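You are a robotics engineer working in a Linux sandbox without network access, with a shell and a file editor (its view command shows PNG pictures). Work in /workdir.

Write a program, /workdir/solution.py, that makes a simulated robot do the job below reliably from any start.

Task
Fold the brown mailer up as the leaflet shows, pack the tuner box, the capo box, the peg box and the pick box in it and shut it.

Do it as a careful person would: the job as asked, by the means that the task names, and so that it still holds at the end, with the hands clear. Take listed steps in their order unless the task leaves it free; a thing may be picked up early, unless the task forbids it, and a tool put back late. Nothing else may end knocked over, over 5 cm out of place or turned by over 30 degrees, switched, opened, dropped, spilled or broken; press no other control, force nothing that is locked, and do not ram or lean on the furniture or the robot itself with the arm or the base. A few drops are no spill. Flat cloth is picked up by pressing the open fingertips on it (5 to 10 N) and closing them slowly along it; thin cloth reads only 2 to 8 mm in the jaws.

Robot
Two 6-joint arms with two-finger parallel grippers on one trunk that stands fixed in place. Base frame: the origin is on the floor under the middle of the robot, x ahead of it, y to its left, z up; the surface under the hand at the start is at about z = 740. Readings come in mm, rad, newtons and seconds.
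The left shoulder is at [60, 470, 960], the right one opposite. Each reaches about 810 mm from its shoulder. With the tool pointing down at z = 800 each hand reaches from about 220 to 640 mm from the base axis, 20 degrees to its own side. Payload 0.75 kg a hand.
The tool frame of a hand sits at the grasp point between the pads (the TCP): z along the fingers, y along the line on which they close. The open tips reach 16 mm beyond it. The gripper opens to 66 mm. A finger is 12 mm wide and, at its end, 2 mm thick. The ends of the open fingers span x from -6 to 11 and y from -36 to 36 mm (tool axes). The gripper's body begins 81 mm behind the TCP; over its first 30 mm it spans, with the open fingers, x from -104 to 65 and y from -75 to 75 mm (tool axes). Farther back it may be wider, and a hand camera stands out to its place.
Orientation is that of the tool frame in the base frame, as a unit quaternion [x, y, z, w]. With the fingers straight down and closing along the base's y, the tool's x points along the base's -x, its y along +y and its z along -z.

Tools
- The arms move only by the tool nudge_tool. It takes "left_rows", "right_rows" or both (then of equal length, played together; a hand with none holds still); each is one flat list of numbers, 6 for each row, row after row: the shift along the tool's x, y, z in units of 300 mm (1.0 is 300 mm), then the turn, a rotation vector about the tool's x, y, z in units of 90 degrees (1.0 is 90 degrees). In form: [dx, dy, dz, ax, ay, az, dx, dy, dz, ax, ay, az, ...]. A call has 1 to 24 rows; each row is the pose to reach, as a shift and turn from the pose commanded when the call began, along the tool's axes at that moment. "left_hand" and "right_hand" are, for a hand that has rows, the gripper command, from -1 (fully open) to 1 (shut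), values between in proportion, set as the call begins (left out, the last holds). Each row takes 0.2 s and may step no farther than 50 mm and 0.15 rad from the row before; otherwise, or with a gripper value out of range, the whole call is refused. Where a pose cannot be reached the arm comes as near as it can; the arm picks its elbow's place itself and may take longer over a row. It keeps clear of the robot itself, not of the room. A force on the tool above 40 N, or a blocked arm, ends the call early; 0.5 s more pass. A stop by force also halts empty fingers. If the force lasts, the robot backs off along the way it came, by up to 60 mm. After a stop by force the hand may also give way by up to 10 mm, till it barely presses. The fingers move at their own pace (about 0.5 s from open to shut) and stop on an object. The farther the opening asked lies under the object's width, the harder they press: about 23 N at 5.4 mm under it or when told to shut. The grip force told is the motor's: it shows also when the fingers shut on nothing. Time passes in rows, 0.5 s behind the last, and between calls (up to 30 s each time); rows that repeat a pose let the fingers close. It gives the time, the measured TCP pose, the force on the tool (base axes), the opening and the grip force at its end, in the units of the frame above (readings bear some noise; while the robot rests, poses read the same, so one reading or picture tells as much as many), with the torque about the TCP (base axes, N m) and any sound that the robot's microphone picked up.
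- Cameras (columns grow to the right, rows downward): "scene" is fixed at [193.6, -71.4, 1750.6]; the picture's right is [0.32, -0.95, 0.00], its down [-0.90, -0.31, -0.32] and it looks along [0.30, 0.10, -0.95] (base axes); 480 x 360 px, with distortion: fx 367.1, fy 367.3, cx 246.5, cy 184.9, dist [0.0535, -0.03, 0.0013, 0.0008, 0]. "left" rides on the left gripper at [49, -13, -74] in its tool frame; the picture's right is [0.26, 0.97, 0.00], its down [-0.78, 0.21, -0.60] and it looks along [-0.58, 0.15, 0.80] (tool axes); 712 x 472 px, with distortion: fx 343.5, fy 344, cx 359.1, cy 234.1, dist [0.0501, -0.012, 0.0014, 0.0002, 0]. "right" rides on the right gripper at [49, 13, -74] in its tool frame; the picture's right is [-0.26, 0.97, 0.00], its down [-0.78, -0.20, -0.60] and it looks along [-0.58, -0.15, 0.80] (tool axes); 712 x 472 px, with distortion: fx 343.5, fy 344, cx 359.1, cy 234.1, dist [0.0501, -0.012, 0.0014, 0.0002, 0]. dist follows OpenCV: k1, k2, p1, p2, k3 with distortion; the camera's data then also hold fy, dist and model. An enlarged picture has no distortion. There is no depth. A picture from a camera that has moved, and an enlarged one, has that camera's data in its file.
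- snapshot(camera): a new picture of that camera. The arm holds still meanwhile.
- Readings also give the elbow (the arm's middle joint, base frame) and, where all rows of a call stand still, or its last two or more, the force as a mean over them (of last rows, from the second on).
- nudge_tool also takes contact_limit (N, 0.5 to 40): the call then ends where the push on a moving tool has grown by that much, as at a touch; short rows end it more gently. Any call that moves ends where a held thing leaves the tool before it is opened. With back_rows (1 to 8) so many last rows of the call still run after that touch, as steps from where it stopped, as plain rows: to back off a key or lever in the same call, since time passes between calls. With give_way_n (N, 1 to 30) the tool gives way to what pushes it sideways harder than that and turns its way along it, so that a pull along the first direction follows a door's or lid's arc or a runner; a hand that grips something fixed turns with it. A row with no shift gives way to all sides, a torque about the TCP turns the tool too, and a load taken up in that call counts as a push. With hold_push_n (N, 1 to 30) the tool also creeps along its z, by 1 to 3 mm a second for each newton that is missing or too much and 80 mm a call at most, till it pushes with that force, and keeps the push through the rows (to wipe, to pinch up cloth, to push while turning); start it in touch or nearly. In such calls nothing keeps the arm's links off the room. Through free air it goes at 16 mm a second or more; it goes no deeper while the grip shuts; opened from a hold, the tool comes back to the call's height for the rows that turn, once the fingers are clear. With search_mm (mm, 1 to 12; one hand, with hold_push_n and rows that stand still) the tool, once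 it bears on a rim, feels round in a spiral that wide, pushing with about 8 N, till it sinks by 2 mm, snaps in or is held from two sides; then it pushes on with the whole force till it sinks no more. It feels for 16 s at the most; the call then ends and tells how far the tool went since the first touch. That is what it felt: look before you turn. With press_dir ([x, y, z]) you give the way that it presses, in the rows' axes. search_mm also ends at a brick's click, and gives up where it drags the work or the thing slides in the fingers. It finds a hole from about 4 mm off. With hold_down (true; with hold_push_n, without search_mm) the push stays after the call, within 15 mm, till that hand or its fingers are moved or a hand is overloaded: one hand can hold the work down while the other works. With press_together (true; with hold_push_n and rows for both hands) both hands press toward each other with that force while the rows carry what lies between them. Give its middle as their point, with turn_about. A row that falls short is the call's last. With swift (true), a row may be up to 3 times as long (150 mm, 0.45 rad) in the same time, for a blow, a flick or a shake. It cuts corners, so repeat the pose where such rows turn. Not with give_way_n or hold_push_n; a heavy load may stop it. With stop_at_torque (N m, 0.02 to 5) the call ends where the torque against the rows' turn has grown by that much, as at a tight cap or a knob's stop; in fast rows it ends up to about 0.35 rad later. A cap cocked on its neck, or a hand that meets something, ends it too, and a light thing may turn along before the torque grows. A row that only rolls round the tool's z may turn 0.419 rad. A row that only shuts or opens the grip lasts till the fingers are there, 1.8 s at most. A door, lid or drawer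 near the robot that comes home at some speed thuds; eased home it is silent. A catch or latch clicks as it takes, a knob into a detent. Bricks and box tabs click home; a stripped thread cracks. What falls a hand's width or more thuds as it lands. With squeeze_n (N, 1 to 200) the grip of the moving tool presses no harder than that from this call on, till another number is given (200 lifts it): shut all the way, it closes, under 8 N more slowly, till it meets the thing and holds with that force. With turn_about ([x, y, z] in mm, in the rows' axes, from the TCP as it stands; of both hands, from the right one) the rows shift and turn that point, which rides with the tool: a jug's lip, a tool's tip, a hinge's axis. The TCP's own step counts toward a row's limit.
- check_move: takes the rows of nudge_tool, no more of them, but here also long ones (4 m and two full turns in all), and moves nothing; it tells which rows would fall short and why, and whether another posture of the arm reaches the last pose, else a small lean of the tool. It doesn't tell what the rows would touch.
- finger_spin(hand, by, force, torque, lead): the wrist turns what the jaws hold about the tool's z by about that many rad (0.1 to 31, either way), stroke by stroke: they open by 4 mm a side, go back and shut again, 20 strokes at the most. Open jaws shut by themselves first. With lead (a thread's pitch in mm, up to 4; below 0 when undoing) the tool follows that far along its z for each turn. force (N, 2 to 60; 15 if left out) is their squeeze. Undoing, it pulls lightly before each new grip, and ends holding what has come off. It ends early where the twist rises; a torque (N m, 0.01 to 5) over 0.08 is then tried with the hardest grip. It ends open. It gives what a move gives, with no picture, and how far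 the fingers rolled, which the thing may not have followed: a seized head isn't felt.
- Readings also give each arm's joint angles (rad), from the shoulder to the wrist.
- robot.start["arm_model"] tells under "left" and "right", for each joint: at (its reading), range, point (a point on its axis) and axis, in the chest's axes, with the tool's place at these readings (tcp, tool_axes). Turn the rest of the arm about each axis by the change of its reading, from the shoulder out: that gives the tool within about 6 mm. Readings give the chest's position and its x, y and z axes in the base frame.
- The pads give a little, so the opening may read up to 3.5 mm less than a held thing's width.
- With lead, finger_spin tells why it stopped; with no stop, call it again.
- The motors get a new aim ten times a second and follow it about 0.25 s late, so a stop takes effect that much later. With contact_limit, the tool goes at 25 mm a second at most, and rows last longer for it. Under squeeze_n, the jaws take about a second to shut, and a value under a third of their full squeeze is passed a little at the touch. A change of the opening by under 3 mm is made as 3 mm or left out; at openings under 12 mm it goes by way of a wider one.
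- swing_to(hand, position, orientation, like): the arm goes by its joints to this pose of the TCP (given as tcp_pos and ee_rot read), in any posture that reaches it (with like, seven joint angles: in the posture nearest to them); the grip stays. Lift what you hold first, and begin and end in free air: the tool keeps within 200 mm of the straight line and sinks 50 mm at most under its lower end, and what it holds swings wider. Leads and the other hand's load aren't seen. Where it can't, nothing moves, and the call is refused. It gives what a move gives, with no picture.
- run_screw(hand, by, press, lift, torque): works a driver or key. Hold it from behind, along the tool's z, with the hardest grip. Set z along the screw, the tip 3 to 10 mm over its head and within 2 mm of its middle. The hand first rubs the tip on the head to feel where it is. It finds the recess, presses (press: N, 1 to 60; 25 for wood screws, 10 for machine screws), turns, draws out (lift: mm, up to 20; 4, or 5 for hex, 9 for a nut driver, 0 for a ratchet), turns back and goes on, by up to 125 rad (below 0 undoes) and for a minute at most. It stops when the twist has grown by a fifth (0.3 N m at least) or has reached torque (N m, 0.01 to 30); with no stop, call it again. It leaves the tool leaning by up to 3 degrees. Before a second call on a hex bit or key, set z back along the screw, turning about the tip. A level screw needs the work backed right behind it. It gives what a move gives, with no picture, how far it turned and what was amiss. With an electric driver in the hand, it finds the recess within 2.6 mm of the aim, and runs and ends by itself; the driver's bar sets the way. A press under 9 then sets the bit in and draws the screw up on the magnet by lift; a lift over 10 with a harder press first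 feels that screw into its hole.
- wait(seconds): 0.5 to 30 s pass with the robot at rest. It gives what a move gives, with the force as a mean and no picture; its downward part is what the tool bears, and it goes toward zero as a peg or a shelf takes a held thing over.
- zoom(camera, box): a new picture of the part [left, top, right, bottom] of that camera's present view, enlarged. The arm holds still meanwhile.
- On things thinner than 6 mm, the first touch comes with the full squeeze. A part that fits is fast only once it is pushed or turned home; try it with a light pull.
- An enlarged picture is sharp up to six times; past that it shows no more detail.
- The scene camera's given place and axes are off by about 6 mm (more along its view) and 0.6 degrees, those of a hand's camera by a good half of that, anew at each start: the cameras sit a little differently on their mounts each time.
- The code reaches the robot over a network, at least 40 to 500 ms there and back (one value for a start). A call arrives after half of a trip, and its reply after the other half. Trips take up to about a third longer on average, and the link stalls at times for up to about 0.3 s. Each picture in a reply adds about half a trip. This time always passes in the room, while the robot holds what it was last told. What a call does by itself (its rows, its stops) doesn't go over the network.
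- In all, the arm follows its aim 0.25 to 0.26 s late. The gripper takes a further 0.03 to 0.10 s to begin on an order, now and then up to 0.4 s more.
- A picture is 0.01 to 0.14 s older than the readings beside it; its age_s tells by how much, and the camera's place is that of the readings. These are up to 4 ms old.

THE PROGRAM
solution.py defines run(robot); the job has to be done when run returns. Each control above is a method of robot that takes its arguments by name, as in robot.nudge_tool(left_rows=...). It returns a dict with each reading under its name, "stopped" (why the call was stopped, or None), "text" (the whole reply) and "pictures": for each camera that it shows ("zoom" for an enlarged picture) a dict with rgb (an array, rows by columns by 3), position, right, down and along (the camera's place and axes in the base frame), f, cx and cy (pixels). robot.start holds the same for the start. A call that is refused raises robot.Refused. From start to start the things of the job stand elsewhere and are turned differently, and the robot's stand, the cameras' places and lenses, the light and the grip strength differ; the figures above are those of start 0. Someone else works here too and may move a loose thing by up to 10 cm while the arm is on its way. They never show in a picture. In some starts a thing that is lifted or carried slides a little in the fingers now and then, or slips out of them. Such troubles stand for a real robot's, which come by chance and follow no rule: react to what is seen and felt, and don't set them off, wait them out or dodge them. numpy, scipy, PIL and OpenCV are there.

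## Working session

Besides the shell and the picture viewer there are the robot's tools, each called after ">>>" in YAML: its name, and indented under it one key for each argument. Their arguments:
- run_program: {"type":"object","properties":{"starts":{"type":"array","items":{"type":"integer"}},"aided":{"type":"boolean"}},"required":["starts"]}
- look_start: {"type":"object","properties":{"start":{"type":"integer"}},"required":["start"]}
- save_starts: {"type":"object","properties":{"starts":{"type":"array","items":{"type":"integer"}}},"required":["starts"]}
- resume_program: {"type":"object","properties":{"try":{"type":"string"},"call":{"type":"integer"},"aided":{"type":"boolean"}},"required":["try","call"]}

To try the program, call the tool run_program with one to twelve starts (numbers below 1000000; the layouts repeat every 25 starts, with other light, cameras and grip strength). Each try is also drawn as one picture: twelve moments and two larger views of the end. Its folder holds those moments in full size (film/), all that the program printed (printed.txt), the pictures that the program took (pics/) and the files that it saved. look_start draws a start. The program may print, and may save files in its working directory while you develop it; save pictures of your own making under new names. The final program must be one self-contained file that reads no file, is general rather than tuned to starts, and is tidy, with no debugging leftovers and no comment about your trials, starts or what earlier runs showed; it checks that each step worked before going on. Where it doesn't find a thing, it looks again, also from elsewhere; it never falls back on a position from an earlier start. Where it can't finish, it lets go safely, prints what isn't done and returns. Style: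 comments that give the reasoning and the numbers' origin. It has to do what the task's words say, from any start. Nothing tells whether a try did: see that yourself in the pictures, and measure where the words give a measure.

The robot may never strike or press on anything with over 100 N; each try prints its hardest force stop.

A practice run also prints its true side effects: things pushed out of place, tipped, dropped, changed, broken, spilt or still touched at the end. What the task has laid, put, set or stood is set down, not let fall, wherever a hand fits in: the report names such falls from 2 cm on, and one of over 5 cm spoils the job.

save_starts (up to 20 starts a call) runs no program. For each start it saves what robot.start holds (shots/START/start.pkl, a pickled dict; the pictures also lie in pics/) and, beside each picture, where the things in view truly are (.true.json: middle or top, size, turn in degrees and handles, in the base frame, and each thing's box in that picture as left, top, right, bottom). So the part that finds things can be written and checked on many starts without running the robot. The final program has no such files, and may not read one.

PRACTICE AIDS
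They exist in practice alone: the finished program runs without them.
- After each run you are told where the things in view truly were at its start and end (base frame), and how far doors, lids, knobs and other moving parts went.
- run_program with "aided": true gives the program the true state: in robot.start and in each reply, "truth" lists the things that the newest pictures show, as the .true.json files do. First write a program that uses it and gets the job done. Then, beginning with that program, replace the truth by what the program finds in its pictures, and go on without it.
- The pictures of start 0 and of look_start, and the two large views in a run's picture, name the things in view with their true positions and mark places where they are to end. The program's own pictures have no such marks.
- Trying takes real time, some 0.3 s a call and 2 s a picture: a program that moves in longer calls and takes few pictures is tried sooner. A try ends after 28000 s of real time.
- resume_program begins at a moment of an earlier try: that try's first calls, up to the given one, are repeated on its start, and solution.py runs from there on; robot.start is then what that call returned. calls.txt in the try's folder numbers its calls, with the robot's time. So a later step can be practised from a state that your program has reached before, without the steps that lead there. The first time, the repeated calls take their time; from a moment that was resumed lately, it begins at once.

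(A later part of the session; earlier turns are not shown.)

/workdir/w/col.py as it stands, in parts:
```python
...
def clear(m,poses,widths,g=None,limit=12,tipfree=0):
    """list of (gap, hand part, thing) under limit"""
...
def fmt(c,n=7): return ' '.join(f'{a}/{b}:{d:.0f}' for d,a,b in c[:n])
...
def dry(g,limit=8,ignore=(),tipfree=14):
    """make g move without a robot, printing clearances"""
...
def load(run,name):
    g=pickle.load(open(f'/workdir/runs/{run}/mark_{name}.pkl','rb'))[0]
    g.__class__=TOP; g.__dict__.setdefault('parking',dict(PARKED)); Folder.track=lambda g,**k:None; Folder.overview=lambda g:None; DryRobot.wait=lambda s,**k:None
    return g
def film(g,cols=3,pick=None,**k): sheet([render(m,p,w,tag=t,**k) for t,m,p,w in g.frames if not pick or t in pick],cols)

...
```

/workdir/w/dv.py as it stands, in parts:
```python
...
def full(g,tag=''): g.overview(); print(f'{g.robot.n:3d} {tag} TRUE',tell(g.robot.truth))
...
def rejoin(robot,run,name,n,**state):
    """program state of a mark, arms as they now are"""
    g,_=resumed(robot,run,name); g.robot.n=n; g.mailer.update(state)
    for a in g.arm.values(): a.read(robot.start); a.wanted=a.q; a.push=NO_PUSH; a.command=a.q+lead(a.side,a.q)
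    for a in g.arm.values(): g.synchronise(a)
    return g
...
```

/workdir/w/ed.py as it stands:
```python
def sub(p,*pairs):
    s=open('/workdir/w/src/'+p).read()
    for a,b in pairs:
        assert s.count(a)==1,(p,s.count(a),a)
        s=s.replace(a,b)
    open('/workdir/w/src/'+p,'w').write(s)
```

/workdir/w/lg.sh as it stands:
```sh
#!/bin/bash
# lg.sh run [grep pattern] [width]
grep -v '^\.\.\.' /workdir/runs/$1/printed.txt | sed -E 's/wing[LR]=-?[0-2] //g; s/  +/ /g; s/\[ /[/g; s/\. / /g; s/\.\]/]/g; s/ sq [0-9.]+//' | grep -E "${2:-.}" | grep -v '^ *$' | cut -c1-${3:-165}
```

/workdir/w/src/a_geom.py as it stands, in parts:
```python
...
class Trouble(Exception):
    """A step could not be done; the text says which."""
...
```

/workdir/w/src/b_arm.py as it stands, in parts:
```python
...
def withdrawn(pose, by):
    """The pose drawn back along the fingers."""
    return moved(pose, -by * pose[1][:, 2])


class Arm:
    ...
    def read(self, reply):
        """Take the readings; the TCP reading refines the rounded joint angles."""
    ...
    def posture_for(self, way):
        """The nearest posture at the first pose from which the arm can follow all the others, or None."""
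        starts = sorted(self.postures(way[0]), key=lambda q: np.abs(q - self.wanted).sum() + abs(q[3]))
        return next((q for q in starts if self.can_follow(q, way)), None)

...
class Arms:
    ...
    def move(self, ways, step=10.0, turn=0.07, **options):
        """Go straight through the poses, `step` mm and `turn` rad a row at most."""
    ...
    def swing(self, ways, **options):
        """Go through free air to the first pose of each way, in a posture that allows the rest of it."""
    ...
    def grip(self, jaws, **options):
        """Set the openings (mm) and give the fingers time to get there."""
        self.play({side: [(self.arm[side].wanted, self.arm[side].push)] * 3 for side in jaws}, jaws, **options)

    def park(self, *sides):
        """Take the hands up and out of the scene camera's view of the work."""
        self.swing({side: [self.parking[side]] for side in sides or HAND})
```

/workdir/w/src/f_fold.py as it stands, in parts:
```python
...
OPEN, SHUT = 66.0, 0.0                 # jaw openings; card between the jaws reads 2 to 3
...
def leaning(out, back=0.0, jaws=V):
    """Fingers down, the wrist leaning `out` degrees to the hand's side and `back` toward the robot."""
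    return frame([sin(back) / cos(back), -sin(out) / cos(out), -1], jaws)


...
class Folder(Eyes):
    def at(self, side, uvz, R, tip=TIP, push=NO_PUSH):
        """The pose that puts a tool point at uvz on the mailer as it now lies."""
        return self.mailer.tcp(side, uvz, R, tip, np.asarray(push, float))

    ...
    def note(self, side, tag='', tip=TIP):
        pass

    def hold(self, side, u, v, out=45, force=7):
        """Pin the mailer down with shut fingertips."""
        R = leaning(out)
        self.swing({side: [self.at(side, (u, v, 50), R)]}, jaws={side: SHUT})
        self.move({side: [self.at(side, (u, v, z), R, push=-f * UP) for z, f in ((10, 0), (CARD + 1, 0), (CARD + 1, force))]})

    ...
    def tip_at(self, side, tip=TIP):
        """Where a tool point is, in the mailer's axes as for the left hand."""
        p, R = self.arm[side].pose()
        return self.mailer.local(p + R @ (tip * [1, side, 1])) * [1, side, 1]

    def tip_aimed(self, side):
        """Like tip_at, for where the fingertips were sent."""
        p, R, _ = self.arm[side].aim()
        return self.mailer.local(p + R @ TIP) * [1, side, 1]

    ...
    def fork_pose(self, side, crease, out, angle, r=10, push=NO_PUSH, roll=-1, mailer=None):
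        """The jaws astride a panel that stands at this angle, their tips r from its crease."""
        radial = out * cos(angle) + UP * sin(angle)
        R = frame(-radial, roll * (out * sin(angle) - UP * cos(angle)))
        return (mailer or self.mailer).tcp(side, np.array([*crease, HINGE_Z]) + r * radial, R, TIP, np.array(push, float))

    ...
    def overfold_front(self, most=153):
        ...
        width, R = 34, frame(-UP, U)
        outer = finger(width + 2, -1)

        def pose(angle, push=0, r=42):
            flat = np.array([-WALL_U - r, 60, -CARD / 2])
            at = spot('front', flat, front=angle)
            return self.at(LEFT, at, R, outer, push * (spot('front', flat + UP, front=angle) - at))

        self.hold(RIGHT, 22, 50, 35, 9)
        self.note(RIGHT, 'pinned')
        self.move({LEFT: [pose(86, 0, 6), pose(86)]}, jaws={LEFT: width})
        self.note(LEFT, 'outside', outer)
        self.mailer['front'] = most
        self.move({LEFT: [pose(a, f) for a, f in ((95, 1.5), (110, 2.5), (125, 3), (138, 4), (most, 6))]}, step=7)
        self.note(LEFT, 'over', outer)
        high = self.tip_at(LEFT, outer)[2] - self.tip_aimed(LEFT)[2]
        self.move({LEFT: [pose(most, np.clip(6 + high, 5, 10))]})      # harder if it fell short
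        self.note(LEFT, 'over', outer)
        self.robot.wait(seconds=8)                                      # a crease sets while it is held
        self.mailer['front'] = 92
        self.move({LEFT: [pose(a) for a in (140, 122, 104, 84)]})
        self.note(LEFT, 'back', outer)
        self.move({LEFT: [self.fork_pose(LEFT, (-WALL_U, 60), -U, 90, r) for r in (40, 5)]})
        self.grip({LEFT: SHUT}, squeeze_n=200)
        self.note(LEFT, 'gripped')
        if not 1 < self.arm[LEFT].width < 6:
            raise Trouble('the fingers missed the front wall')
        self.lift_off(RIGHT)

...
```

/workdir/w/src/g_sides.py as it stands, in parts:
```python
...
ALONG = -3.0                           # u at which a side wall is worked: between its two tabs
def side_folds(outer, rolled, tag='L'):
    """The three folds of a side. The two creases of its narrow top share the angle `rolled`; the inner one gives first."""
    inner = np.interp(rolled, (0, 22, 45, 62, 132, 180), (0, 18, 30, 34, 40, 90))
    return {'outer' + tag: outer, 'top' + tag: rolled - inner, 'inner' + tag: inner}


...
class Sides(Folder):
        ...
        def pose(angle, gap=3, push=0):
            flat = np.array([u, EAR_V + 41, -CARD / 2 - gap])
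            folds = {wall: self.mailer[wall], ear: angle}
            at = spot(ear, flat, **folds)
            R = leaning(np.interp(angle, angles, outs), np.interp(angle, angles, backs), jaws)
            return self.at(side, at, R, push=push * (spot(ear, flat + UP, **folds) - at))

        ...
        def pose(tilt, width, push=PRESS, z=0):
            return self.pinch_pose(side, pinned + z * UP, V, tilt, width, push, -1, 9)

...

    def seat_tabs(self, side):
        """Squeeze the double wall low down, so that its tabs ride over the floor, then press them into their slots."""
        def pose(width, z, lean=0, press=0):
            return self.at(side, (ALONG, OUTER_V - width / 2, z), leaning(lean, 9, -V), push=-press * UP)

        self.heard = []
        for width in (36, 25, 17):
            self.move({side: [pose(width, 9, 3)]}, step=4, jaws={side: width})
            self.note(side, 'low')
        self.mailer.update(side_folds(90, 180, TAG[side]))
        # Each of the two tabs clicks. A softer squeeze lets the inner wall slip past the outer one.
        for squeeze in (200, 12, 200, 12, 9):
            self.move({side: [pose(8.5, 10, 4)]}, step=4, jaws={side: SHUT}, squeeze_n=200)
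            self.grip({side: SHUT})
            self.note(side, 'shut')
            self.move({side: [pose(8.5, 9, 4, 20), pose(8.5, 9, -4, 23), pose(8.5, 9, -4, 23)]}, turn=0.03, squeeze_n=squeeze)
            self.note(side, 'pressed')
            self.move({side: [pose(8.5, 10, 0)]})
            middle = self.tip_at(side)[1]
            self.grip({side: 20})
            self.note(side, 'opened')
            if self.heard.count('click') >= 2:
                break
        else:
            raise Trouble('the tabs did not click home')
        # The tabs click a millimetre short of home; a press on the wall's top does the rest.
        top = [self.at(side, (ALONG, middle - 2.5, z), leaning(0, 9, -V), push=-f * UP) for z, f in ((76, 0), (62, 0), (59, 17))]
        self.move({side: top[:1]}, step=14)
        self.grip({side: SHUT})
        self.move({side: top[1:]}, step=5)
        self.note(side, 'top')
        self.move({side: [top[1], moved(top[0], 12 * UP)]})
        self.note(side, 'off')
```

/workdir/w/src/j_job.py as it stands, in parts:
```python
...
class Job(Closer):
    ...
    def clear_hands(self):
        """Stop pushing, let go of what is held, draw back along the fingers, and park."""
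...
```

```bash
cd /workdir/w; for r in 092_start34 084_start14 092_start38; do echo $r; ./lg.sh $r ' (over|back|gripped|at ear|ear|behind wall|stood|planted|dragged|under|raised|let go) [lr] |TRACK' 250 | sed -E 's/ (wing.|flap|lid|in.|top.|out.)=-?[0-9]+//g; s/tip //; s/ F \[[^]]*\]//; s/TRACK.*TRUE/TRACK/' | awk '$1<260' | grep -v ' r \[[0-9]' | tail -n +2| head -24; done
```

```text
092_start34
 80 gripped l [378.3 116.6 9 ] lag [0.5 -0.8 -1 ] w 50.9 @333,53,19
 93 TRACK @342,76,-5
 99 TRACK @336,79,-8
127 over l [-18.2 59.3 22.9] lag [-0.5 0.7 -0.9] w 34.6 front=136 fEL=-4 fER=-4 @339,77,-12
128 over l [-17.5 59.2 22.2] lag [-1.3 0.8 -0.3] w 34.6 front=138 fEL=-7 fER=-7 @339,77,-12
130 back l [-61.4 59.4 41.4] lag [-0 0.6 1.7] w 33.8 front=82 @339,77,-12
132 gripped l [-51.1 58.8 9.5] lag [-4.4 1.2 -3 ] w 1.8 front=89 @331,80,-8
142 over l [21.6 -11.2 5.3] lag [-0.7 1.2 0.1] w 0.0 back=2 front=81 @337,81,-6 z760 tilt18
167 TRACK bEL=-10 @336,68,3
173 TRACK @393,8,-1
178 at ear r [-84.7 -123.8 10.7] lag [0.3 0.9 1.3] w 0.0 back=82 bEL=-10 front=81 @393,8,-1
179 ear r [-33.8 -57 16.2] lag [3.7 -1.5 0.5] w 0.0 back=82 bEL=-10 bER=-10 front=76 fER=146 @393,8,-1
192 TRACK fER=86 @393,7,0
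197 at ear l [-85.5 123.7 8.2] lag [0.2 -0.7 1.3] w 0.0 back=76 bER=85 front=70 fER=86 @393,7,0
198 ear l [-34.5 57.4 18.1] lag [3 1.1 0.8] w 0.0 back=76 bEL=-9 bER=84 front=77 fEL=147 fER=86 @393,7,-1
201 at ear l [86.2 122.3 9.4] lag [-0.3 0.6 -1.1] w 0.0 back=76 bEL=-9 bER=84 front=77 fER=86 @393,6,-1
203 ear l [35.4 59.1 21.9] lag [-2.4 -0.6 -0.3] w 0.0 back=74 bEL=148 bER=84 front=78 fEL=108 fER=86 @393,6,-1
211 TRACK fEL=79 fER=86 @393,7,-1
230 behind wall l [127.5 106.7 89.5] lag [0.3 1.3 -1.9] w 0.0 back=74 bEL=87 bER=84 front=71 fEL=79 fER=86 @393,5,-1
231 stood l [48.6 107.4 106.6] lag [4.2 0.6 2.9] w 0.0 back=92 bEL=87 bER=84 front=71 fEL=79 fER=86 @393,5,-1
234 behind wall l [-98.4 76.3 34.1] lag [0.9 -0.3 0.2] w 0.0 back=86 bER=84 front=71 fEL=79 fER=86 @393,5,-1
235 stood l [-60.8 76.4 47.3] lag [-0.3 -0.4 1.6] w 0.0 back=86 bEL=87 bER=84 front=92 fEL=79 fER=86 @394,5,-1
238 planted l [-5.2 220 0.7] lag [2.2 -1.7 0.8] w 25.4 back=86 bER=84 front=82 fER=86 @394,5,-2
239 dragged r [-16.1 -13.4 1.3] lag [5.1 -2.6 1.7] w 0.0 back=84 bER=84 front=82 fEL=79 fER=86 @394,22,-2
084_start14
 66 gripped l [42 358 9.2] lag [0.5 0.4 -1.2] w 32.9 @344,-31,-25
 93 TRACK @354,63,-9
100 TRACK @350,70,-8
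126 over l [-18 60.1 23.9] lag [-0.8 -0.1 -2 ] w 35.0 front=141 fEL=-12 fER=-12 @348,70,-12
127 over l [-17.5 60.2 22.6] lag [-1.2 -0.2 -0.7] w 34.7 front=142 fEL=-17 fER=-17 @348,70,-12
129 back l [-62.3 59.5 41.1] lag [0.9 0.5 2 ] w 34.1 front=84 fEL=-6 fER=-6 @348,70,-12
131 gripped l [-53.7 59.8 6.6] lag [-1.8 0.2 -0.1] w 1.9 front=89 fEL=-6 fER=-6 @342,72,-8
141 over l [19.7 -8.7 5.6] lag [1.3 -1.3 -0.2] w 0.0 back=2 front=84 fEL=-6 fER=-6 @342,74,-7 z759 tilt17
166 TRACK bER=-10 fER=-6 @351,63,2
174 TRACK bER=-10 fER=-6 @403,3,0
179 at ear r [-84.9 -122.5 11.2] lag [0.5 -0.4 0.8] w 0.0 back=83 bEL=-10 front=84 fEL=-6 fER=-6 @403,3,0
180 ear r [-33.9 -57.5 16.6] lag [3.8 -1 0.2] w 0.0 back=83 bEL=-10 bER=-10 front=80 fEL=-6 fER=147 @403,3,0
193 TRACK bER=87 fER=86 @403,3,0
199 at ear l [-87.2 124.3 4.6] lag [1 -1.4 -0.9] w 0.0 back=76 bER=87 front=77 fEL=-6 fER=86 @403,3,0
200 ear l [-38.6 57.9 21.8] lag [3.3 0.7 1.4] w 0.0 back=76 bEL=-10 bER=87 front=78 fEL=152 fER=86 @403,3,0
203 at ear l [83.6 122.8 9.5] lag [2.4 0.2 -1.2] w 0.0 back=76 bEL=-10 bER=87 front=77 fER=86 @403,3,0
205 ear l [34.6 59.1 21.7] lag [-1.6 -0.5 -0.1] w 0.0 back=75 bEL=147 bER=87 front=78 fEL=112 fER=86 @403,3,0
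213 TRACK bER=87 fER=86 @404,4,0
220 TRACK bER=87 fER=86 @404,4,0
226 at ear l [-88.7 123.7 4.3] lag [2.7 -0.8 1.1] w 0.0 back=75 bER=87 front=70 fEL=82 fER=86 @404,4,0
227 ear l [-38.1 57.9 21.5] lag [4 0.6 0.5] w 0.0 back=75 bEL=87 bER=87 front=70 fEL=148 fER=86 @404,4,0
230 at ear l [84.6 123.8 7.5] lag [1.5 -0.8 0.2] w 0.0 back=75 bEL=87 bER=87 front=70 fER=86 @404,4,0
232 ear l [34 58.7 22.6] lag [-0.5 -0.2 -0.6] w 0.0 back=75 bEL=147 bER=87 front=72 fEL=111 fER=86 @404,4,0
240 TRACK bER=87 fER=86 @404,4,0
092_start38
 85 gripped l [163.9 182.8 9.6] lag [-0.7 -0.7 -1.6] w 32.9 @349,72,-8
111 TRACK @344,71,-8
137 over l [-19.6 60.4 26.1] lag [0.8 -0.4 -4.1] w 35.8 front=144 fEL=-20 fER=-20 @348,70,-9
138 over l [-17.8 60.4 23.6] lag [-0.9 -0.4 -1.7] w 35.8 front=148 fEL=-32 fER=-32 @348,70,-9
140 back l [-60 60.9 41.1] lag [-1.4 -0.9 2 ] w 34.4 front=89 fEL=-21 fER=-21 @348,70,-9
142 gripped l [-54.5 60.6 6.2] lag [-1 -0.6 0.3] w 2.0 front=89 fEL=-21 fER=-21 @346,71,-8
152 over l [21.1 -10.1 5.5] lag [-0.2 0.1 -0.1] w 0.0 back=2 front=91 fEL=-20 fER=-21 @350,71,-9 z761 tilt18
178 TRACK back=86 bEL=-10 front=88 fEL=-19 @345,53,2
186 TRACK bEL=-10 fEL=-19 @400,1,-2
192 at ear r [-84.1 -124 11.3] lag [-0.3 1 0.7] w 0.0 back=82 bEL=-10 front=88 fEL=-19 fER=-21 @400,1,-2
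193 ear r [-32.5 -57.3 16.3] lag [2.4 -1.3 0.5] w 0.0 back=82 bEL=-10 bER=-10 front=81 fEL=-19 fER=149 @400,0,-2
206 TRACK bEL=-10 fEL=-19 @401,-1,-2
211 at ear l [-86.6 123.2 8 ] lag [1.4 -0.2 1.5] w 0.0 back=76 bER=88 front=74 fEL=-17 fER=77 @401,-1,-2
212 ear l [-34.1 59 17.7] lag [2.6 -0.5 1.3] w 0.0 back=76 bEL=-10 bER=88 front=82 fEL=148 fER=77 @401,-1,-2
215 at ear l [85.5 122 8 ] lag [0.4 1 0.3] w 0.0 back=76 bEL=-10 bER=88 front=82 fER=77 @401,-1,-2
217 ear l [35 59.8 22 ] lag [-2 -1.3 -0.5] w 0.0 back=76 bEL=145 bER=88 front=82 fEL=112 fER=77 @401,-1,-2
225 TRACK bEL=86 fEL=80 @401,-1,-2
244 behind wall l [127.3 106.8 87.1] lag [0.5 1.2 0.5] w 0.5 back=76 bEL=86 bER=88 front=76 fEL=80 fER=77 @401,-2,-2
245 stood l [49.4 108.3 105.8] lag [3.5 -0.3 3.7] w 0.4 back=92 bEL=86 bER=88 front=76 fEL=80 fER=77 @401,-2,-2
248 behind wall l [-99.2 77.1 32.5] lag [1.7 -1.1 1.8] w 0.5 back=87 bER=88 front=76 fEL=80 fER=77 @401,-2,-2
249 stood l [-61.1 77.5 46.6] lag [0.1 -1.5 2.2] w 0.0 back=87 bEL=86 bER=88 front=92 fEL=80 fER=77 @401,-2,-2
252 planted l [-4.4 220.6 1.6] lag [1.4 -2.3 -0.1] w 25.2 back=86 bER=88 front=90 fER=77 @401,-2,-2
253 dragged r [-11.7 -14.3 3.3] lag [0.7 -1.7 -0.3] w 0.0 back=85 bER=88 front=89 fEL=80 fER=77 @402,14,-2
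254 under l [-2.9 193.8 25 ] lag [-0.1 2.7 -0.4] w 26.5 back=85 bEL=86 bER=88 front=89 fEL=80 fER=77 @401,14,-2
```

```bash
cd /workdir/w; for r in 092_start34 084_start14 092_start38 092_start35 092_start36 092_start37 092_start39; do echo $r; ./lg.sh $r ' (shut|pinched|pinned|outside|over|back|gripped) [lr] ' 250 | sed -E 's/ (wing.|flap|lid|in.|top.|out.|fER)=-?[0-9]+//g; s/tip //' | awk '$1>92 && $1<145' | grep -B1 -A7 -m1 'shut l' | grep -v 'over l.*back='; done
```

```text
092_start34
122 pinched l [-64.1 62.8 2.7] lag [-7.8 -2.8 -0.9] F [5 2 14] w 3.0 front=81 @330,79,-7
123 shut l [-64.9 62.2 2.7] lag [0.8 -2.2 0.2] F [-2 3 6] w 2.9 front=82 @329,79,-7
125 pinned r [20.3 -50.9 1.3] lag [1.7 0.9 2.7] F [1 4 9] w 0.0 front=82 @329,79,-7
126 outside l [-65 60.4 40.1] lag [5.1 -0.4 3.2] F [-3 0 -3] w 33.9 front=74 @333,78,-9
127 over l [-18.2 59.3 22.9] lag [-0.5 0.7 -0.9] F [-7 2 7] w 34.6 front=136 fEL=-4 @339,77,-12
128 over l [-17.5 59.2 22.2] lag [-1.3 0.8 -0.3] F [-5 1 7] w 34.6 front=138 fEL=-7 @339,77,-12
130 back l [-61.4 59.4 41.4] lag [-0 0.6 1.7] F [3 -3 -3] w 33.8 front=82 @339,77,-12
132 gripped l [-51.1 58.8 9.5] lag [-4.4 1.2 -3 ] F [4 -1 1] w 1.8 front=89 @331,80,-8
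084_start14
121 pinched l [-65.3 64 2.3] lag [-6.3 -4 -0.5] F [4 -2 15] w 2.5 front=83 @342,72,-8
122 shut l [-66.1 63.4 2.5] lag [0.8 -3.4 0.4] F [-0 1 6] w 1.9 front=86 @341,72,-8
124 pinned r [20.2 -50.2 3.3] lag [1.8 0.2 0.7] F [3 4 9] w 0.0 front=86 @341,72,-8
125 outside l [-63.6 60.6 39 ] lag [3.7 -0.6 4.3] F [-1 -2 -5] w 34.4 front=77 @344,71,-9
126 over l [-18 60.1 23.9] lag [-0.8 -0.1 -2 ] F [-7 2 10] w 35.0 front=141 fEL=-12 @348,70,-12
127 over l [-17.5 60.2 22.6] lag [-1.2 -0.2 -0.7] F [-2 -1 12] w 34.7 front=142 fEL=-17 @348,70,-12
129 back l [-62.3 59.5 41.1] lag [0.9 0.5 2 ] F [6 -5 -2] w 34.1 front=84 fEL=-6 @348,70,-12
131 gripped l [-53.7 59.8 6.6] lag [-1.8 0.2 -0.1] F [2 -1 1] w 1.9 front=89 fEL=-6 @342,72,-8
092_start38
131 pinched l [-53.2 64.8 3.4] lag [-7 -4.8 -1.1] F [5 -2 15] w 2.4 front=85 @346,73,-9
132 shut l [-54 64 3.7] lag [0.7 -4 -0.9] F [-5 7 12] w 2.4 front=86 @345,72,-8
135 pinned r [21.4 -49.5 3.2] lag [0.6 -0.5 0.8] F [1 1 11] w 0.0 front=86 @345,72,-8
136 outside l [-61.7 60.3 40.3] lag [1.7 -0.3 3 ] F [-2 -0 -3] w 34.6 front=80 @348,71,-9
137 over l [-19.6 60.4 26.1] lag [0.8 -0.4 -4.1] F [-8 3 12] w 35.8 front=144 fEL=-20 @348,70,-9
138 over l [-17.8 60.4 23.6] lag [-0.9 -0.4 -1.7] F [-10 3 15] w 35.8 front=148 fEL=-32 @348,70,-9
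140 back l [-60 60.9 41.1] lag [-1.4 -0.9 2 ] F [2 -2 -2] w 34.4 front=89 fEL=-21 @348,70,-9
142 gripped l [-54.5 60.6 6.2] lag [-1 -0.6 0.3] F [0 -1 -0] w 2.0 front=89 fEL=-21 @346,71,-8
092_start35
125 pinched l [-66.4 65.7 2.7] lag [-6.1 -5.7 -0.9] F [4 1 14] w 2.4 front=84 @336,75,-8
126 shut l [-67.6 64.2 2.8] lag [1.2 -4.2 0.1] F [1 2 8] w 2.0 front=86 @335,74,-7
128 pinned r [20.7 -50.6 3.2] lag [1.3 0.6 0.8] F [0 -0 11] w 0.0 front=86 @335,74,-7
129 outside l [-65 58.7 38.4] lag [5.1 1.3 4.8] F [1 -2 -5] w 34.2 front=77 @337,73,-9
130 over l [-19.3 59.1 25 ] lag [0.5 0.9 -3.1] F [-10 5 12] w 34.8 front=142 @339,73,-10
131 over l [-17.8 59.1 23.4] lag [-0.9 0.9 -1.5] F [-11 4 12] w 35.0 front=145 @339,73,-10
133 back l [-62 59.8 41.2] lag [0.7 0.2 1.9] F [3 -3 -2] w 34.0 front=87 @340,73,-10
135 gripped l [-53.7 60.6 6.6] lag [-1.8 -0.6 -0.1] F [-0 0 -0] w 1.8 front=89 @336,74,-8
092_start36
113 pinched l [-60.8 63.3 3.7] lag [-9.7 -3.3 -1.9] F [6 -1 18] w 2.6 front=84 @344,65,-6
114 shut l [-60.9 62.6 4.3] lag [0.2 -2.6 -1.4] F [-5 6 14] w 2.2 front=85 @343,64,-6
116 pinned r [20.6 -50.7 3.4] lag [1.4 0.7 0.6] F [-2 1 10] w 0.0 front=85 @344,64,-6
117 outside l [-64.1 60 39.9] lag [4.1 0 3.3] F [1 -2 -2] w 34.6 front=73 @349,62,-8
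118 over l [-19 59 25.6] lag [0.3 1 -3.7] F [-4 1 11] w 35.0 front=142 fEL=-16 @349,62,-8
119 over l [-17.7 59.1 24.2] lag [-1.1 0.9 -2.3] F [-9 3 12] w 35.0 front=146 fEL=-25 @349,62,-8
121 back l [-62 60.2 40.7] lag [0.6 -0.2 2.4] F [3 -3 -2] w 34.2 front=87 fEL=-12 @349,62,-8
123 gripped l [-53.1 60.7 7.5] lag [-2.4 -0.7 -1 ] F [2 0 0] w 1.8 front=89 fEL=-12 @345,63,-6
092_start37
116 pinched l [-62.9 64.4 3.6] lag [-9.4 -4.4 -1.9] F [6 -0 17] w 2.4 front=84 @343,66,-7
117 shut l [-64.4 62.8 4 ] lag [1.5 -2.8 -1.1] F [-3 3 10] w 1.8 front=87 @341,65,-7
119 pinned r [21.7 -50.1 3.1] lag [0.3 0.1 0.9] F [3 4 9] w 0.0 front=87 @341,65,-7
120 outside l [-64.5 60.5 38.7] lag [4.5 -0.5 4.6] F [0 -1 -5] w 34.2 front=76 @344,63,-9
121 over l [-18.7 59.8 25.9] lag [-0.1 0.2 -4 ] F [-6 3 11] w 34.8 front=142 fEL=-15 @346,63,-10
122 over l [-17.4 59.9 24 ] lag [-1.3 0.1 -2.1] F [-9 2 14] w 34.8 front=145 fEL=-24 @346,63,-10
124 back l [-61.7 61 42 ] lag [0.3 -1 1.1] F [2 -2 -0] w 33.8 front=87 fEL=-13 @347,63,-10
126 gripped l [-54.6 61.2 6.7] lag [-0.9 -1.2 -0.2] F [1 -1 -0] w 1.8 front=90 fEL=-13 @342,64,-7
092_start39
113 pinched l [-64.7 64.2 2.1] lag [-6.8 -4.2 -0.3] F [5 -2 14] w 2.6 front=83 @341,75,-7
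114 shut l [-65.7 62.9 2.5] lag [1 -2.9 0.3] F [-0 0 8] w 1.9 front=86 @339,74,-7
116 pinned r [21 -50.9 3.4] lag [1 0.9 0.6] F [-0 -1 11] w 0.0 front=86 @339,74,-7
117 outside l [-63.4 59.6 40.2] lag [3.5 0.4 3.1] F [3 -4 -3] w 34.1 front=78 @343,73,-8
118 over l [-17.7 58.9 25.9] lag [-1 1.1 -4 ] F [-7 4 12] w 34.7 front=143 fEL=-17 @344,73,-9
119 over l [-16.2 59.1 23.9] lag [-2.5 0.9 -2 ] F [-5 -2 14] w 34.9 front=146 fEL=-26 @344,73,-9
121 back l [-62 60.9 41.6] lag [0.6 -0.9 1.5] F [3 -2 -2] w 33.9 front=87 fEL=-13 @344,73,-9
123 gripped l [-54 60.7 6.8] lag [-1.5 -0.7 -0.3] F [2 -1 -1] w 1.8 front=89 fEL=-13 @341,74,-7
```

```bash
cd /workdir/w; sed -n '/^def clear(/,$p' col.py
```

```text
def clear(m,poses,widths,g=None,limit=12,tipfree=0):
    """list of (gap, hand part, thing) under limit"""
    out=[]; pl=m.placed() if m is not None else {}
    for side,pose in poses.items():
        p,R=pose[:2]; t=TAG[side]
        for n,(v,eq,d) in parts(widths[side],side).items():
            W=d@R.T+p; far=d[:,2]<16-tipfree
            for pn,(Rp,tp) in pl.items():
                loc=(PP[pn]@Rp.T+tp-p)@R
                if tipfree and n[0]=='f': loc=loc[loc[:,2]<16-tipfree]
                if len(loc): out.append((sdf(eq,loc).min()-1.5,t+n,pn))
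            out.append((W[far,2].min()-TABLE,t+n,'table'))
            out.append((np.maximum(W[:,0]-176,W[:,2]-834).min(),t+n,'deck'))
            if side==LEFT and RIGHT in poses:
                p2,R2=poses[RIGHT][:2]
                for n2,(v2,eq2,d2) in parts(widths[RIGHT],RIGHT).items(): out.append((sdf(eq2,(W-p2)@R2).min(),t+n,'R'+n2))
        if g is not None:
            q=g.arm[side].joints_for(pose)
            if q is None: out.append((-99,t,'REACH'))
            elif abs(q[4])<0.3: out.append((0,t,'wrist-singular'))
            elif q[2]<0.45: out.append((0,t,'stretched'))
    return sorted(o for o in out if o[0]<limit)
def fmt(c,n=7): return ' '.join(f'{a}/{b}:{d:.0f}' for d,a,b in c[:n])
def faces(m,poses,widths):
    F=[]
    for pn,(R,t) in m.placed().items():
        o=np.array(PANELS[pn][3]); F.append((np.c_[o,np.zeros(len(o))]@R.T+t,(90,140,190)))
    for side,pose in poses.items():
        p,R=pose[:2]
        for n,(v,eq,d) in parts(widths[side],side).items():
            W=v@R.T+p
            for s in ConvexHull(v).simplices: F.append((W[s],(200,120,90) if side==LEFT else (110,190,110)))
    F.append((np.array([[176,-300,834],[176,300,834],[120,300,834],[120,-300,834.]]),(120,120,120)))
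    return F
def render(m,poses,widths,az=-60,el=30,scale=.9,size=(420,340),tag=''):
    d=-np.array([cos(el)*cos(az),cos(el)*sin(az),sin(el)]); r=unit(np.cross(d,UP)); dn=np.cross(d,r); c=m.point([20,0,70])
    W,H=size; im=np.full((H,W,3),235,np.uint8); zb=np.full((H,W),1e9); yy,xx=np.mgrid[:H,:W]
    for P,col in faces(m,poses,widths):
        q=np.c_[(P-c)@r*scale+W/2,(P-c)@dn*scale+H/2,(P-c)@d]
        n=np.sum(np.cross(q,np.roll(q,-1,0)),0)
        if abs(n[2])<1e-3: continue
        k=np.zeros((H,W),np.uint8); cv2.fillPoly(k,[np.round(q[:,:2]*8).astype(np.int32)],1,8,3)
        e=np.zeros((H,W),np.uint8)
        if len(P)>3: cv2.polylines(e,[np.round(q[:,:2]*8).astype(np.int32)],True,1,1,8,3)
        z=np.clip(q[0,2]-(n[0]*(xx-q[0,0])+n[1]*(yy-q[0,1]))/n[2],q[:,2].min(),q[:,2].max()); k=((k|e)>0)&(z<zb)
        N=unit(np.sum(np.cross(P,np.roll(P,-1,0)),0)); sh=.55+.45*abs(N@unit([.3,.5,.8]))
        im[k]=np.array(col)*sh; im[k&(e>0)]=30; zb[k]=z[k]
    cv2.putText(im,tag,(3,14),0,.5,(0,0,255),1); return im
def wire(im,camera,pose,w,side,scale=1):
    p,R=pose[:2]
    for n,(v,eq,d) in parts(w,side).items():
        px=(project(camera,v@R.T+p)*scale).astype(np.int32); cv2.polylines(im,[cv2.convexHull(px)],True,(0,255,0),1)
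    return im

class DryRobot:
    n=0; truth=None; known={}
def dry(g,limit=8,ignore=(),tipfree=14):
    """make g move without a robot, printing clearances"""
    g.robot=DryRobot(); g.ignore=set(ignore); g.frames=[]
    def play(self,paths,jaws=None,**o):
        for s,w in (jaws or {}).items(): self.arm[s].width=w or getattr(self,'shut_width',0)
        n=max(map(len,paths.values())); worst={}; q4=9
        for k in sorted(set(range(0,n,2))|{n-1}):
            for s,p in paths.items(): self.arm[s].q=self.arm[s].wanted=p[min(k,len(p)-1)][0]; self.arm[s].push=p[-1][1]
            for d,a,b in clear(self.mailer,{s:self.arm[s].pose() for s in HAND},{s:self.arm[s].width for s in HAND},None,limit,tipfree):
                if b not in self.ignore and d<worst.get((a,b),(99,))[0]: worst[a,b]=(d,k)
        jump=max(np.abs(np.diff([q for q,_ in p],axis=0)).max() if len(p)>1 else 0 for p in paths.values())
        q4=min(abs(q[4]) for p in paths.values() for q,_ in p); q2=min(q[2] for p in paths.values() for q,_ in p)
        w=sorted((d,k,a,b) for (a,b),(d,k) in worst.items())
        import inspect; f=[f for f in inspect.stack() if f.function not in('play','move','swing','grip','tilt','park','tj')][0]
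        print(f'{f.function}:{f.lineno} n={n}',' '.join(f'{a}/{b}:{d:.0f}@{k}' for d,k,a,b in w[:6]),('JUMP%.2f'%jump if jump>.25 else ''),('q4=%.2f'%q4 if q4<.3 else ''),('q2=%.2f'%q2 if q2<.55 else ''))
    Arms.play=play
    for a in g.arm.values(): a.in_step=True
    Folder.note=lambda g,side,tag='',tip=TIP: g.frames.append((tag,Mailer(g.mailer),{s:g.arm[s].pose() for s in HAND},{s:g.arm[s].width for s in HAND}))
    return g
def load(run,name):
    g=pickle.load(open(f'/workdir/runs/{run}/mark_{name}.pkl','rb'))[0]
    g.__class__=TOP; g.__dict__.setdefault('parking',dict(PARKED)); Folder.track=lambda g,**k:None; Folder.overview=lambda g:None; DryRobot.wait=lambda s,**k:None
    return g
def film(g,cols=3,pick=None,**k): sheet([render(m,p,w,tag=t,**k) for t,m,p,w in g.frames if not pick or t in pick],cols)

def margins(g,steps):
    """least distance to a joint limit, least |q4|, over these steps, without a robot"""
    g.robot=DryRobot(); rec={}
    def play(self,paths,jaws=None,**o):
        for s,w in (jaws or {}).items(): self.arm[s].width=w or 2.0
        import inspect; f=[f.function for f in inspect.stack()[:5]]
        for s,p in paths.items():
            Q=np.array([q for q,_ in p]); self.arm[s].q=self.arm[s].wanted=Q[-1]; self.arm[s].push=p[-1][1]
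            if 'swing' in f: continue
            d=np.minimum(Q-LOW,HIGH-Q).min(0); d[2]=min(d[2],Q[:,2].min()-.25); r=rec.setdefault(TAG[s],[9,0,9])
            if d.min()<r[0]: r[:2]=round(float(d.min()),2),int(d.argmin())
            r[2]=round(float(min(r[2],np.abs(Q[:,4]).min())),2)
    Arms.play=play; Folder.note=lambda *a,**k:None; Eyes.free_line=Arms.free_line; out=[]
    for a in g.arm.values(): a.in_step=True
    for s in steps:
        rec={}
        try: getattr(g,s)(); out.append(f'{s}:'+' '.join(f'{k}{v[0]:.2f}(q{v[1]})w{v[2]:.2f}' for k,v in rec.items()))
        except Trouble as e: out.append(f'{s}: FAIL {e}')
    return ' | '.join(out)
```

```bash
cd /workdir/w; python - <<'E'
from ed import sub
sub('f_fold.py',
("""        self.hold(RIGHT, 22, 50, 35, 9)
""","""        self.hold(RIGHT, 22, 50, 35, 12)
"""),
("""        self.note(LEFT, 'over', outer)
        high = self.tip_at(LEFT, outer)[2] - self.tip_aimed(LEFT)[2]
        self.move({LEFT: [pose(most, np.clip(6 + high, 5, 10))]})      # harder if it fell short
        self.note(LEFT, 'over', outer)
        self.robot.wait(seconds=8)                                      # a crease sets while it is held
""","""        self.note(LEFT, 'over', outer)
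        # The force tells the angle better than the fingertip's place does: 146 degrees take
        # 13.5 N. The arm bears down with its push, and 1.5 N for each mm that it falls short.
        push = 6
        for _ in range(3):
            short = self.tip_at(LEFT, outer)[2] - self.tip_aimed(LEFT)[2]
            push = np.clip(push + 1.3 * (13.5 - push - 1.5 * short), 5, 20)
            self.move({LEFT: [pose(most, push)]})
            self.note(LEFT, 'over', outer)
        self.robot.wait(seconds=6)              # a crease sets while it is held
"""))
sub('g_sides.py',
("""    def seat_tabs(self, side):""","""    def grip_front(self, side):
        \"\"\"Hold the front wall upright from above. Returns the way out.\"\"\"
        def fork(angle, r, push=NO_PUSH):
            return self.fork_pose(side, (-WALL_U, 56), -U, angle, r, push, roll)

        for roll in (1, -1):
            way = [fork(84, 110), fork(84, 36), fork(92, 36, -2 * UP), fork(90, 36), fork(90, 110)]
            if self.arm[side].posture_for(way) is not None:
                break
        self.swing({side: way}, jaws={side: 36})
        self.move({side: way[1:2]})
        self.grip({side: SHUT}, squeeze_n=200)
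        self.move({side: way[2:3]})
        self.note(side, 'front held')
        return way[3:]

    def seat_tabs(self, side):"""),
("""        for squeeze in (200, 12, 200, 12, 9):""","""        way_out = None
        for count, squeeze in enumerate((200, 12, 200, 12, 200, 9)):"""),
("""            middle = self.tip_at(side)[1]
            self.grip({side: 20})
            self.note(side, 'opened')
            if self.heard.count('click') >= 2:
                break
        else:
            raise Trouble('the tabs did not click home')
""","""            middle, home = self.tip_at(side)[1], self.heard.count('click') >= 2
            if not home and count == 1:         # a front wall that leans out lifts its ear under the wall's top
                way_out = self.grip_front(-side)
            self.grip({side: 20})
            self.note(side, 'opened')
            if home:
                break
        if way_out:
            self.move({-side: way_out}, jaws={-side: 30}, step=5)
            self.park(-side)
        if not home:
            self.grip({side: OPEN})             # or the springy wall stays wedged between the fingers
            raise Trouble('the tabs did not click home')
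"""))
E
cat > t8.py <<'E'
from col import *
for run,side,roll in (('092_start34',LEFT,0),):
    g=dry(load(run,'make_ears'),limit=14)
    g.mailer.update(x=391,y=23,yaw=-1,front=82,back=82); g.mailer.update(side_folds(90,180,'L'))
    g.heard=[]; 
    g.swing({LEFT:[g.at(LEFT,(ALONG,90,100),leaning(0,9,-V))]})
    try: g.seat_tabs(LEFT)
    except Trouble as e: print(e)
    for roll in (1,-1):
        way=[g.fork_pose(RIGHT,(-WALL_U,56),-U,a,r,NO_PUSH,roll) for a,r in ((84,110),(84,36),(92,36))]
        print(roll,g.arm[RIGHT].posture_for(way), fmt(clear(g.mailer,{RIGHT:way[2],LEFT:g.at(LEFT,(ALONG,89,9),leaning(0,9,-V))},{LEFT:8,RIGHT:2},None,40,14),12))
    film(g,2,['front held'])
E
python t8.py | cut -c1-200 | awk '!s[$0]++'
```

```text
<module>:6 n=29    
seat_tabs:206 n=24 Lf-/frontearL:-1@23 Lf-/outerL:0@23 Lf-/backearL:0@23 Lf-/topL:5@23 Lf-/innerL:7@23   
seat_tabs:206 n=2 Lf-/frontearL:-4@0 Lf-/outerL:-2@0 Lf-/backearL:0@0 Lf-/topL:2@0 Lf-/innerL:4@0   
seat_tabs:206 n=2 Lf-/frontearL:-3@0 Lf-/outerL:-2@0 Lf-/backearL:0@0 Lf-/topL:3@0 Lf-/innerL:5@0 Lf+/innerL:9@1   
seat_tabs:212 n=2 Lf-/frontearL:-7@0 Lf-/outerL:-5@0 Lf+/innerL:-4@1 Lf+/topL:-3@1 Lf-/topL:-1@0 Lf-/backearL:1@0   
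seat_tabs:213 n=3 Lf-/frontearL:-5@0 Lf+/innerL:-4@0 Lf-/outerL:-3@0 Lf+/topL:-3@0 Lf-/backearL:1@0 Lf-/topL:1@0   
seat_tabs:215 n=10 Lf-/frontearL:-7@8 Lf-/outerL:-5@8 Lf-/topL:-5@8 Lf+/innerL:-4@2 Lf+/topL:-3@0 Lf-/backearL:1@4   
seat_tabs:217 n=4 Lf-/frontearL:-7@0 Lf-/outerL:-5@0 Lf-/topL:-4@0 Lf+/innerL:-3@3 Lf+/topL:0@3 Lf-/backearL:1@2   
seat_tabs:221 n=3 Lf-/backearL:4@0 Lf-/frontearL:4@0 Lf-/outerL:5@0 Lf+/innerL:7@0 Lf-/topL:8@0 Lf+/topL:10@0   
seat_tabs:212 n=1 Lf-/frontearL:-5@0 Lf+/innerL:-4@0 Lf-/outerL:-3@0 Lf+/topL:-3@0 Lf-/backearL:1@0 Lf-/topL:1@0   
grip_front:192 n=15 Lf-/frontearL:-6@0 Lf-/outerL:-4@0 Lf+/innerL:-3@0 Lf-/topL:-2@0 Lf+/topL:0@0 Lf-/backearL:1@0   
grip_front:193 n=8 Lf-/frontearL:-6@0 Lf-/outerL:-4@0 Lf+/innerL:-3@0 Lf-/topL:-2@0 Lf+/topL:0@0 Lf-/backearL:1@0   
grip_front:194 n=3 Lf-/frontearL:-6@0 Lf-/outerL:-4@0 Lf+/innerL:-3@0 Rf-/front:-2@0 Lf-/topL:-2@0 Lf+/topL:0@0   
grip_front:195 n=2 Lf-/frontearL:-6@0 Rf-/front:-6@0 Lf-/outerL:-4@0 Lf+/innerL:-3@0 Lf-/topL:-2@0 Lf+/topL:0@0   
seat_tabs:221 n=3 Rf-/front:-3@0 Lf-/backearL:4@0 Lf-/frontearL:4@0 Lbar/Rcam:5@0 Lf-/outerL:5@0 Lf+/innerL:7@0   
seat_tabs:212 n=1 Lf-/frontearL:-5@0 Lf+/innerL:-4@0 Lf-/outerL:-3@0 Rf-/front:-3@0 Lf+/topL:-3@0 Lf-/backearL:1@0   
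seat_tabs:213 n=3 Lf-/frontearL:-5@0 Lf+/innerL:-4@0 Lf-/outerL:-3@0 Rf-/front:-3@0 Lf+/topL:-3@0 Lf-/backearL:1@0   
seat_tabs:215 n=10 Lf-/frontearL:-7@8 Lf-/outerL:-5@8 Lf-/topL:-5@8 Lbar/Rcam:-4@8 Lf+/innerL:-4@2 Rf-/front:-3@0   
seat_tabs:217 n=4 Lf-/frontearL:-7@0 Lf-/outerL:-5@0 Lf-/topL:-4@0 Rf-/front:-3@0 Lf+/innerL:-3@3 Lbar/Rcam:-2@0   
seat_tabs:226 n=16 Lf-/backearL:4@0 Lf-/frontearL:4@0 Lbar/Rcam:5@0 Lf-/outerL:5@0 Rf-/front:7@0 Lf+/innerL:7@0   
seat_tabs:227 n=15 Lf-/backearL:4@0 Lf-/frontearL:4@0 Lf-/outerL:5@0 Lf+/innerL:7@0 Lf-/topL:8@0 Lf+/topL:10@0   
seat_tabs:229 n=3    
the tabs did not click home
1 [ 1.1  0.6  1.4 -0.   1.2  2.6] Rf-/front:-4 Lf-/frontearL:-3 Lf-/outerL:-1 Lf-/backearL:1 Lf+/innerL:1 Lf-/topL:2 Lf+/topL:4 Lbar/Rcam:4 Lf-/innerL:6 Lf+/outerL:8 Lf+/frontearL:8 Lf+/backearL:9
-1 [ 1.1  0.6  1.3 -0.   1.2 -0.5] Rf+/front:-4 Lf-/frontearL:-3 Lf-/outerL:-1 Lmotor/Rdummy:0 Lf-/backearL:1 Lf+/innerL:1 Lf-/topL:2 Lf+/topL:4 Lf-/innerL:6 Lf+/outerL:8 Lf+/frontearL:8 Lf+/backearL:
```

```bash
cd /workdir/w; python - <<'E'
import re
s=open('src/g_sides.py').read()
a=s.index('    def grip_front'); b=s.index('    def seat_tabs')
s=s[:a]+'''    def grip_front(self, side):
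        """Hold the front wall upright, leaning away from the other hand. Returns the way out."""
        R = leaning(22, -2, U)
        at = self.at(side, (-WALL_U - 1, 52, 36), R)
        self.swing({side: [withdrawn(at, 75), at]}, jaws={side: 36})
        self.move({side: [at]})
        self.grip({side: SHUT}, squeeze_n=200)
        self.move({side: [self.at(side, (-WALL_U, 52, 36), R, push=2 * U - 2 * UP)]})
        self.note(side, 'front held')
        return [at, at, withdrawn(at, 75)]

'''+s[b:]
open('src/g_sides.py','w').write(s)
E
cat > t8.py <<'E'
from col import *
for run,side,y in (('092_start34',LEFT,23),('092_start34',RIGHT,-10)):
    g=dry(load(run,'make_ears'),limit=24,ignore=['frontearL','outerL','innerL','topL','backearL'] if side==LEFT else ['frontearR','outerR','innerR','topR','backearR'])
    g.mailer.update(x=391,y=y,yaw=-1,front=86,back=82); g.mailer.update(side_folds(90,180,'L')); g.mailer.update(side_folds(90,180,TAG[side]))
    g.heard=[]; 
    g.swing({side:[g.at(side,(ALONG,90,100),leaning(0,9,-V))]})
    try: g.seat_tabs(side)
    except Trouble as e: print(e)
E
python t8.py | cut -c1-200 | awk '!s[$0]++' | grep -E 'grip_front|:21[0-9] n=10|:22[2-9]'
cat > /workdir/solution.py <<'E'
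import sys
sys.path.insert(0,'/workdir/w')
from col import *
def run(robot):
    g=rejoin(robot,'092_start34','make_ears',266,x=391,y=23,yaw=-1,front=86,back=86,**side_folds(90,150,'L'))
    g.arm[RIGHT].push=NO_PUSH
    try: g.seat_tabs(LEFT); g.park()
    except Trouble as e: print('Trouble',e); g.clear_hands()
    full(g)
E
sed -n '262,270p' /workdir/runs/092_start34/calls.txt | cut -c1-120; ./lg.sh 092_start34 'TRACK' 100 | sed -n 1,9p
```

```text
seat_tabs:210 n=10 Lcam/wingL:16@2 Lcam/lid:16@8 Lf+/front:19@8 Lf-/front:20@8 Lf+/table:22@8 Lf-/table:22@4   
grip_front:187 n=15 Lcam/wingL:17@0 Lcam/lid:17@0 Lf+/front:20@0 Lf-/front:20@0 Lf+/table:23@0 Lf-/table:23@0   
grip_front:188 n=8 Rf-/frontearR:10@7 Rf+/front:14@6 Rf+/frontearR:15@6 Lcam/wingL:17@0 Lcam/lid:17@0 Rf-/front:20@7   
grip_front:189 n=3 Rf+/front:-3@0 Rf-/front:2@0 Rf+/frontearR:8@0 Rf-/frontearR:8@0 Lcam/wingL:17@0 Lcam/lid:17@0   
grip_front:190 n=1 Rf+/front:-4@0 Rf-/front:3@0 Rf+/frontearR:8@0 Rf-/frontearR:8@0 Lcam/wingL:17@0 Lcam/lid:17@0   
seat_tabs:210 n=10 Rf+/front:-4@0 Rf-/front:3@0 Rf+/frontearR:8@0 Rf-/frontearR:8@0 Lcam/wingL:16@2 Lcam/lid:16@8   
seat_tabs:222 n=15 Lcam/wingL:17@0 Lcam/lid:17@0 Lf+/front:20@0 Lf-/front:20@0 Lf+/table:23@0 Lf-/table:23@0   
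seat_tabs:224 n=3 Lcam/wingL:17@0 Lcam/lid:17@0 Lf+/front:20@0 Lf+/table:23@0 Lf-/table:23@0   
seat_tabs:210 n=10 Rcam/wingR:16@2 Rcam/lid:16@8 Rf-/front:19@8 Rf+/front:20@8 Rf-/table:22@8 Rf+/table:22@4   
grip_front:187 n=16 Rcam/wingR:17@0 Rcam/lid:17@0 Rf+/front:20@0 Rf-/front:20@0 Rf+/table:23@0 Rf-/table:23@0   
grip_front:188 n=8 Lf+/innerL:4@7 Lf+/topL:4@7 Lf+/outerL:9@7 Lf+/frontearL:10@7 Lf-/front:14@6 Lf-/frontearL:15@6   
grip_front:189 n=3 Lf-/front:-3@0 Lf+/front:2@0 Lf+/innerL:4@0 Lf+/topL:4@0 Lf-/innerL:4@0 Lf-/topL:4@0   
grip_front:190 n=1 Lf-/front:-4@0 Lf+/front:3@0 Lf+/innerL:4@0 Lf+/topL:4@0 Lf-/innerL:4@0 Lf-/topL:4@0   
seat_tabs:210 n=10 Lf-/front:-4@0 Lf+/front:3@0 Lf+/innerL:4@0 Lf+/topL:4@0 Lf-/innerL:4@0 Lf-/topL:4@0   
seat_tabs:222 n=16 Rcam/wingR:17@0 Rcam/lid:17@0 Rf+/front:20@0 Rf-/front:20@0 Rf+/table:23@0 Rf-/table:23@0   
seat_tabs:224 n=3 Rcam/wingR:17@0 Rcam/lid:17@0 Rf-/front:20@0 Rf+/table:23@0 Rf-/table:23@0   
262 694.0 s nudge_tool
263 697.0 s nudge_tool
264 700.8 s nudge_tool
265 704.3 s nudge_tool
266 706.0 s nudge_tool
267 707.7 s nudge_tool
268 709.1 s nudge_tool
269 710.5 s nudge_tool
270 711.9 s nudge_tool
 93 TRACK/1 x=348.2 yaw=-5.4 y=68.9 agree 1.00/6260 | TRUE @342,76,-5
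 99 TRACK/1 x=342.8 yaw=-8.2 y=72.0 agree 1.00/10605 | TRUE @336,79,-8
167 TRACK/4 x=342.5 yaw=2.7 y=60.9 front=85 back=86 agree 0.70/251 0.60/22523 | TRUE bEL=-10 @336,68
173 TRACK/1 x=398.4 yaw=-1.0 y=0.8 front=85 back=82 agree 0.69/231 | TRUE @393,8,-1
192 TRACK/1 x=398.7 yaw=-1.0 y=-0.4 front=80 back=76 frontearR=84 backearR=84 agree 0.62/1199 | TRUE
211 TRACK/1 x=398.5 yaw=-1.1 y=-0.7 front=80 back=74 frontearR=84 backearR=84 frontearL=84 backearL=
304 TRACK/3 x=243.4 yaw=-0.3 y=-189.0 front=86 back=86 frontearR=84 backearR=84 frontearL=84 backear
319 TRACK/3 x=243.0 yaw=-0.2 y=-188.6 front=86 back=86 frontearR=84 backearR=84 frontearL=84 backear
334 TRACK/3 x=243.0 yaw=-0.2 y=-186.8 front=86 back=86 frontearR=84 backearR=84 frontearL=84 backear
```

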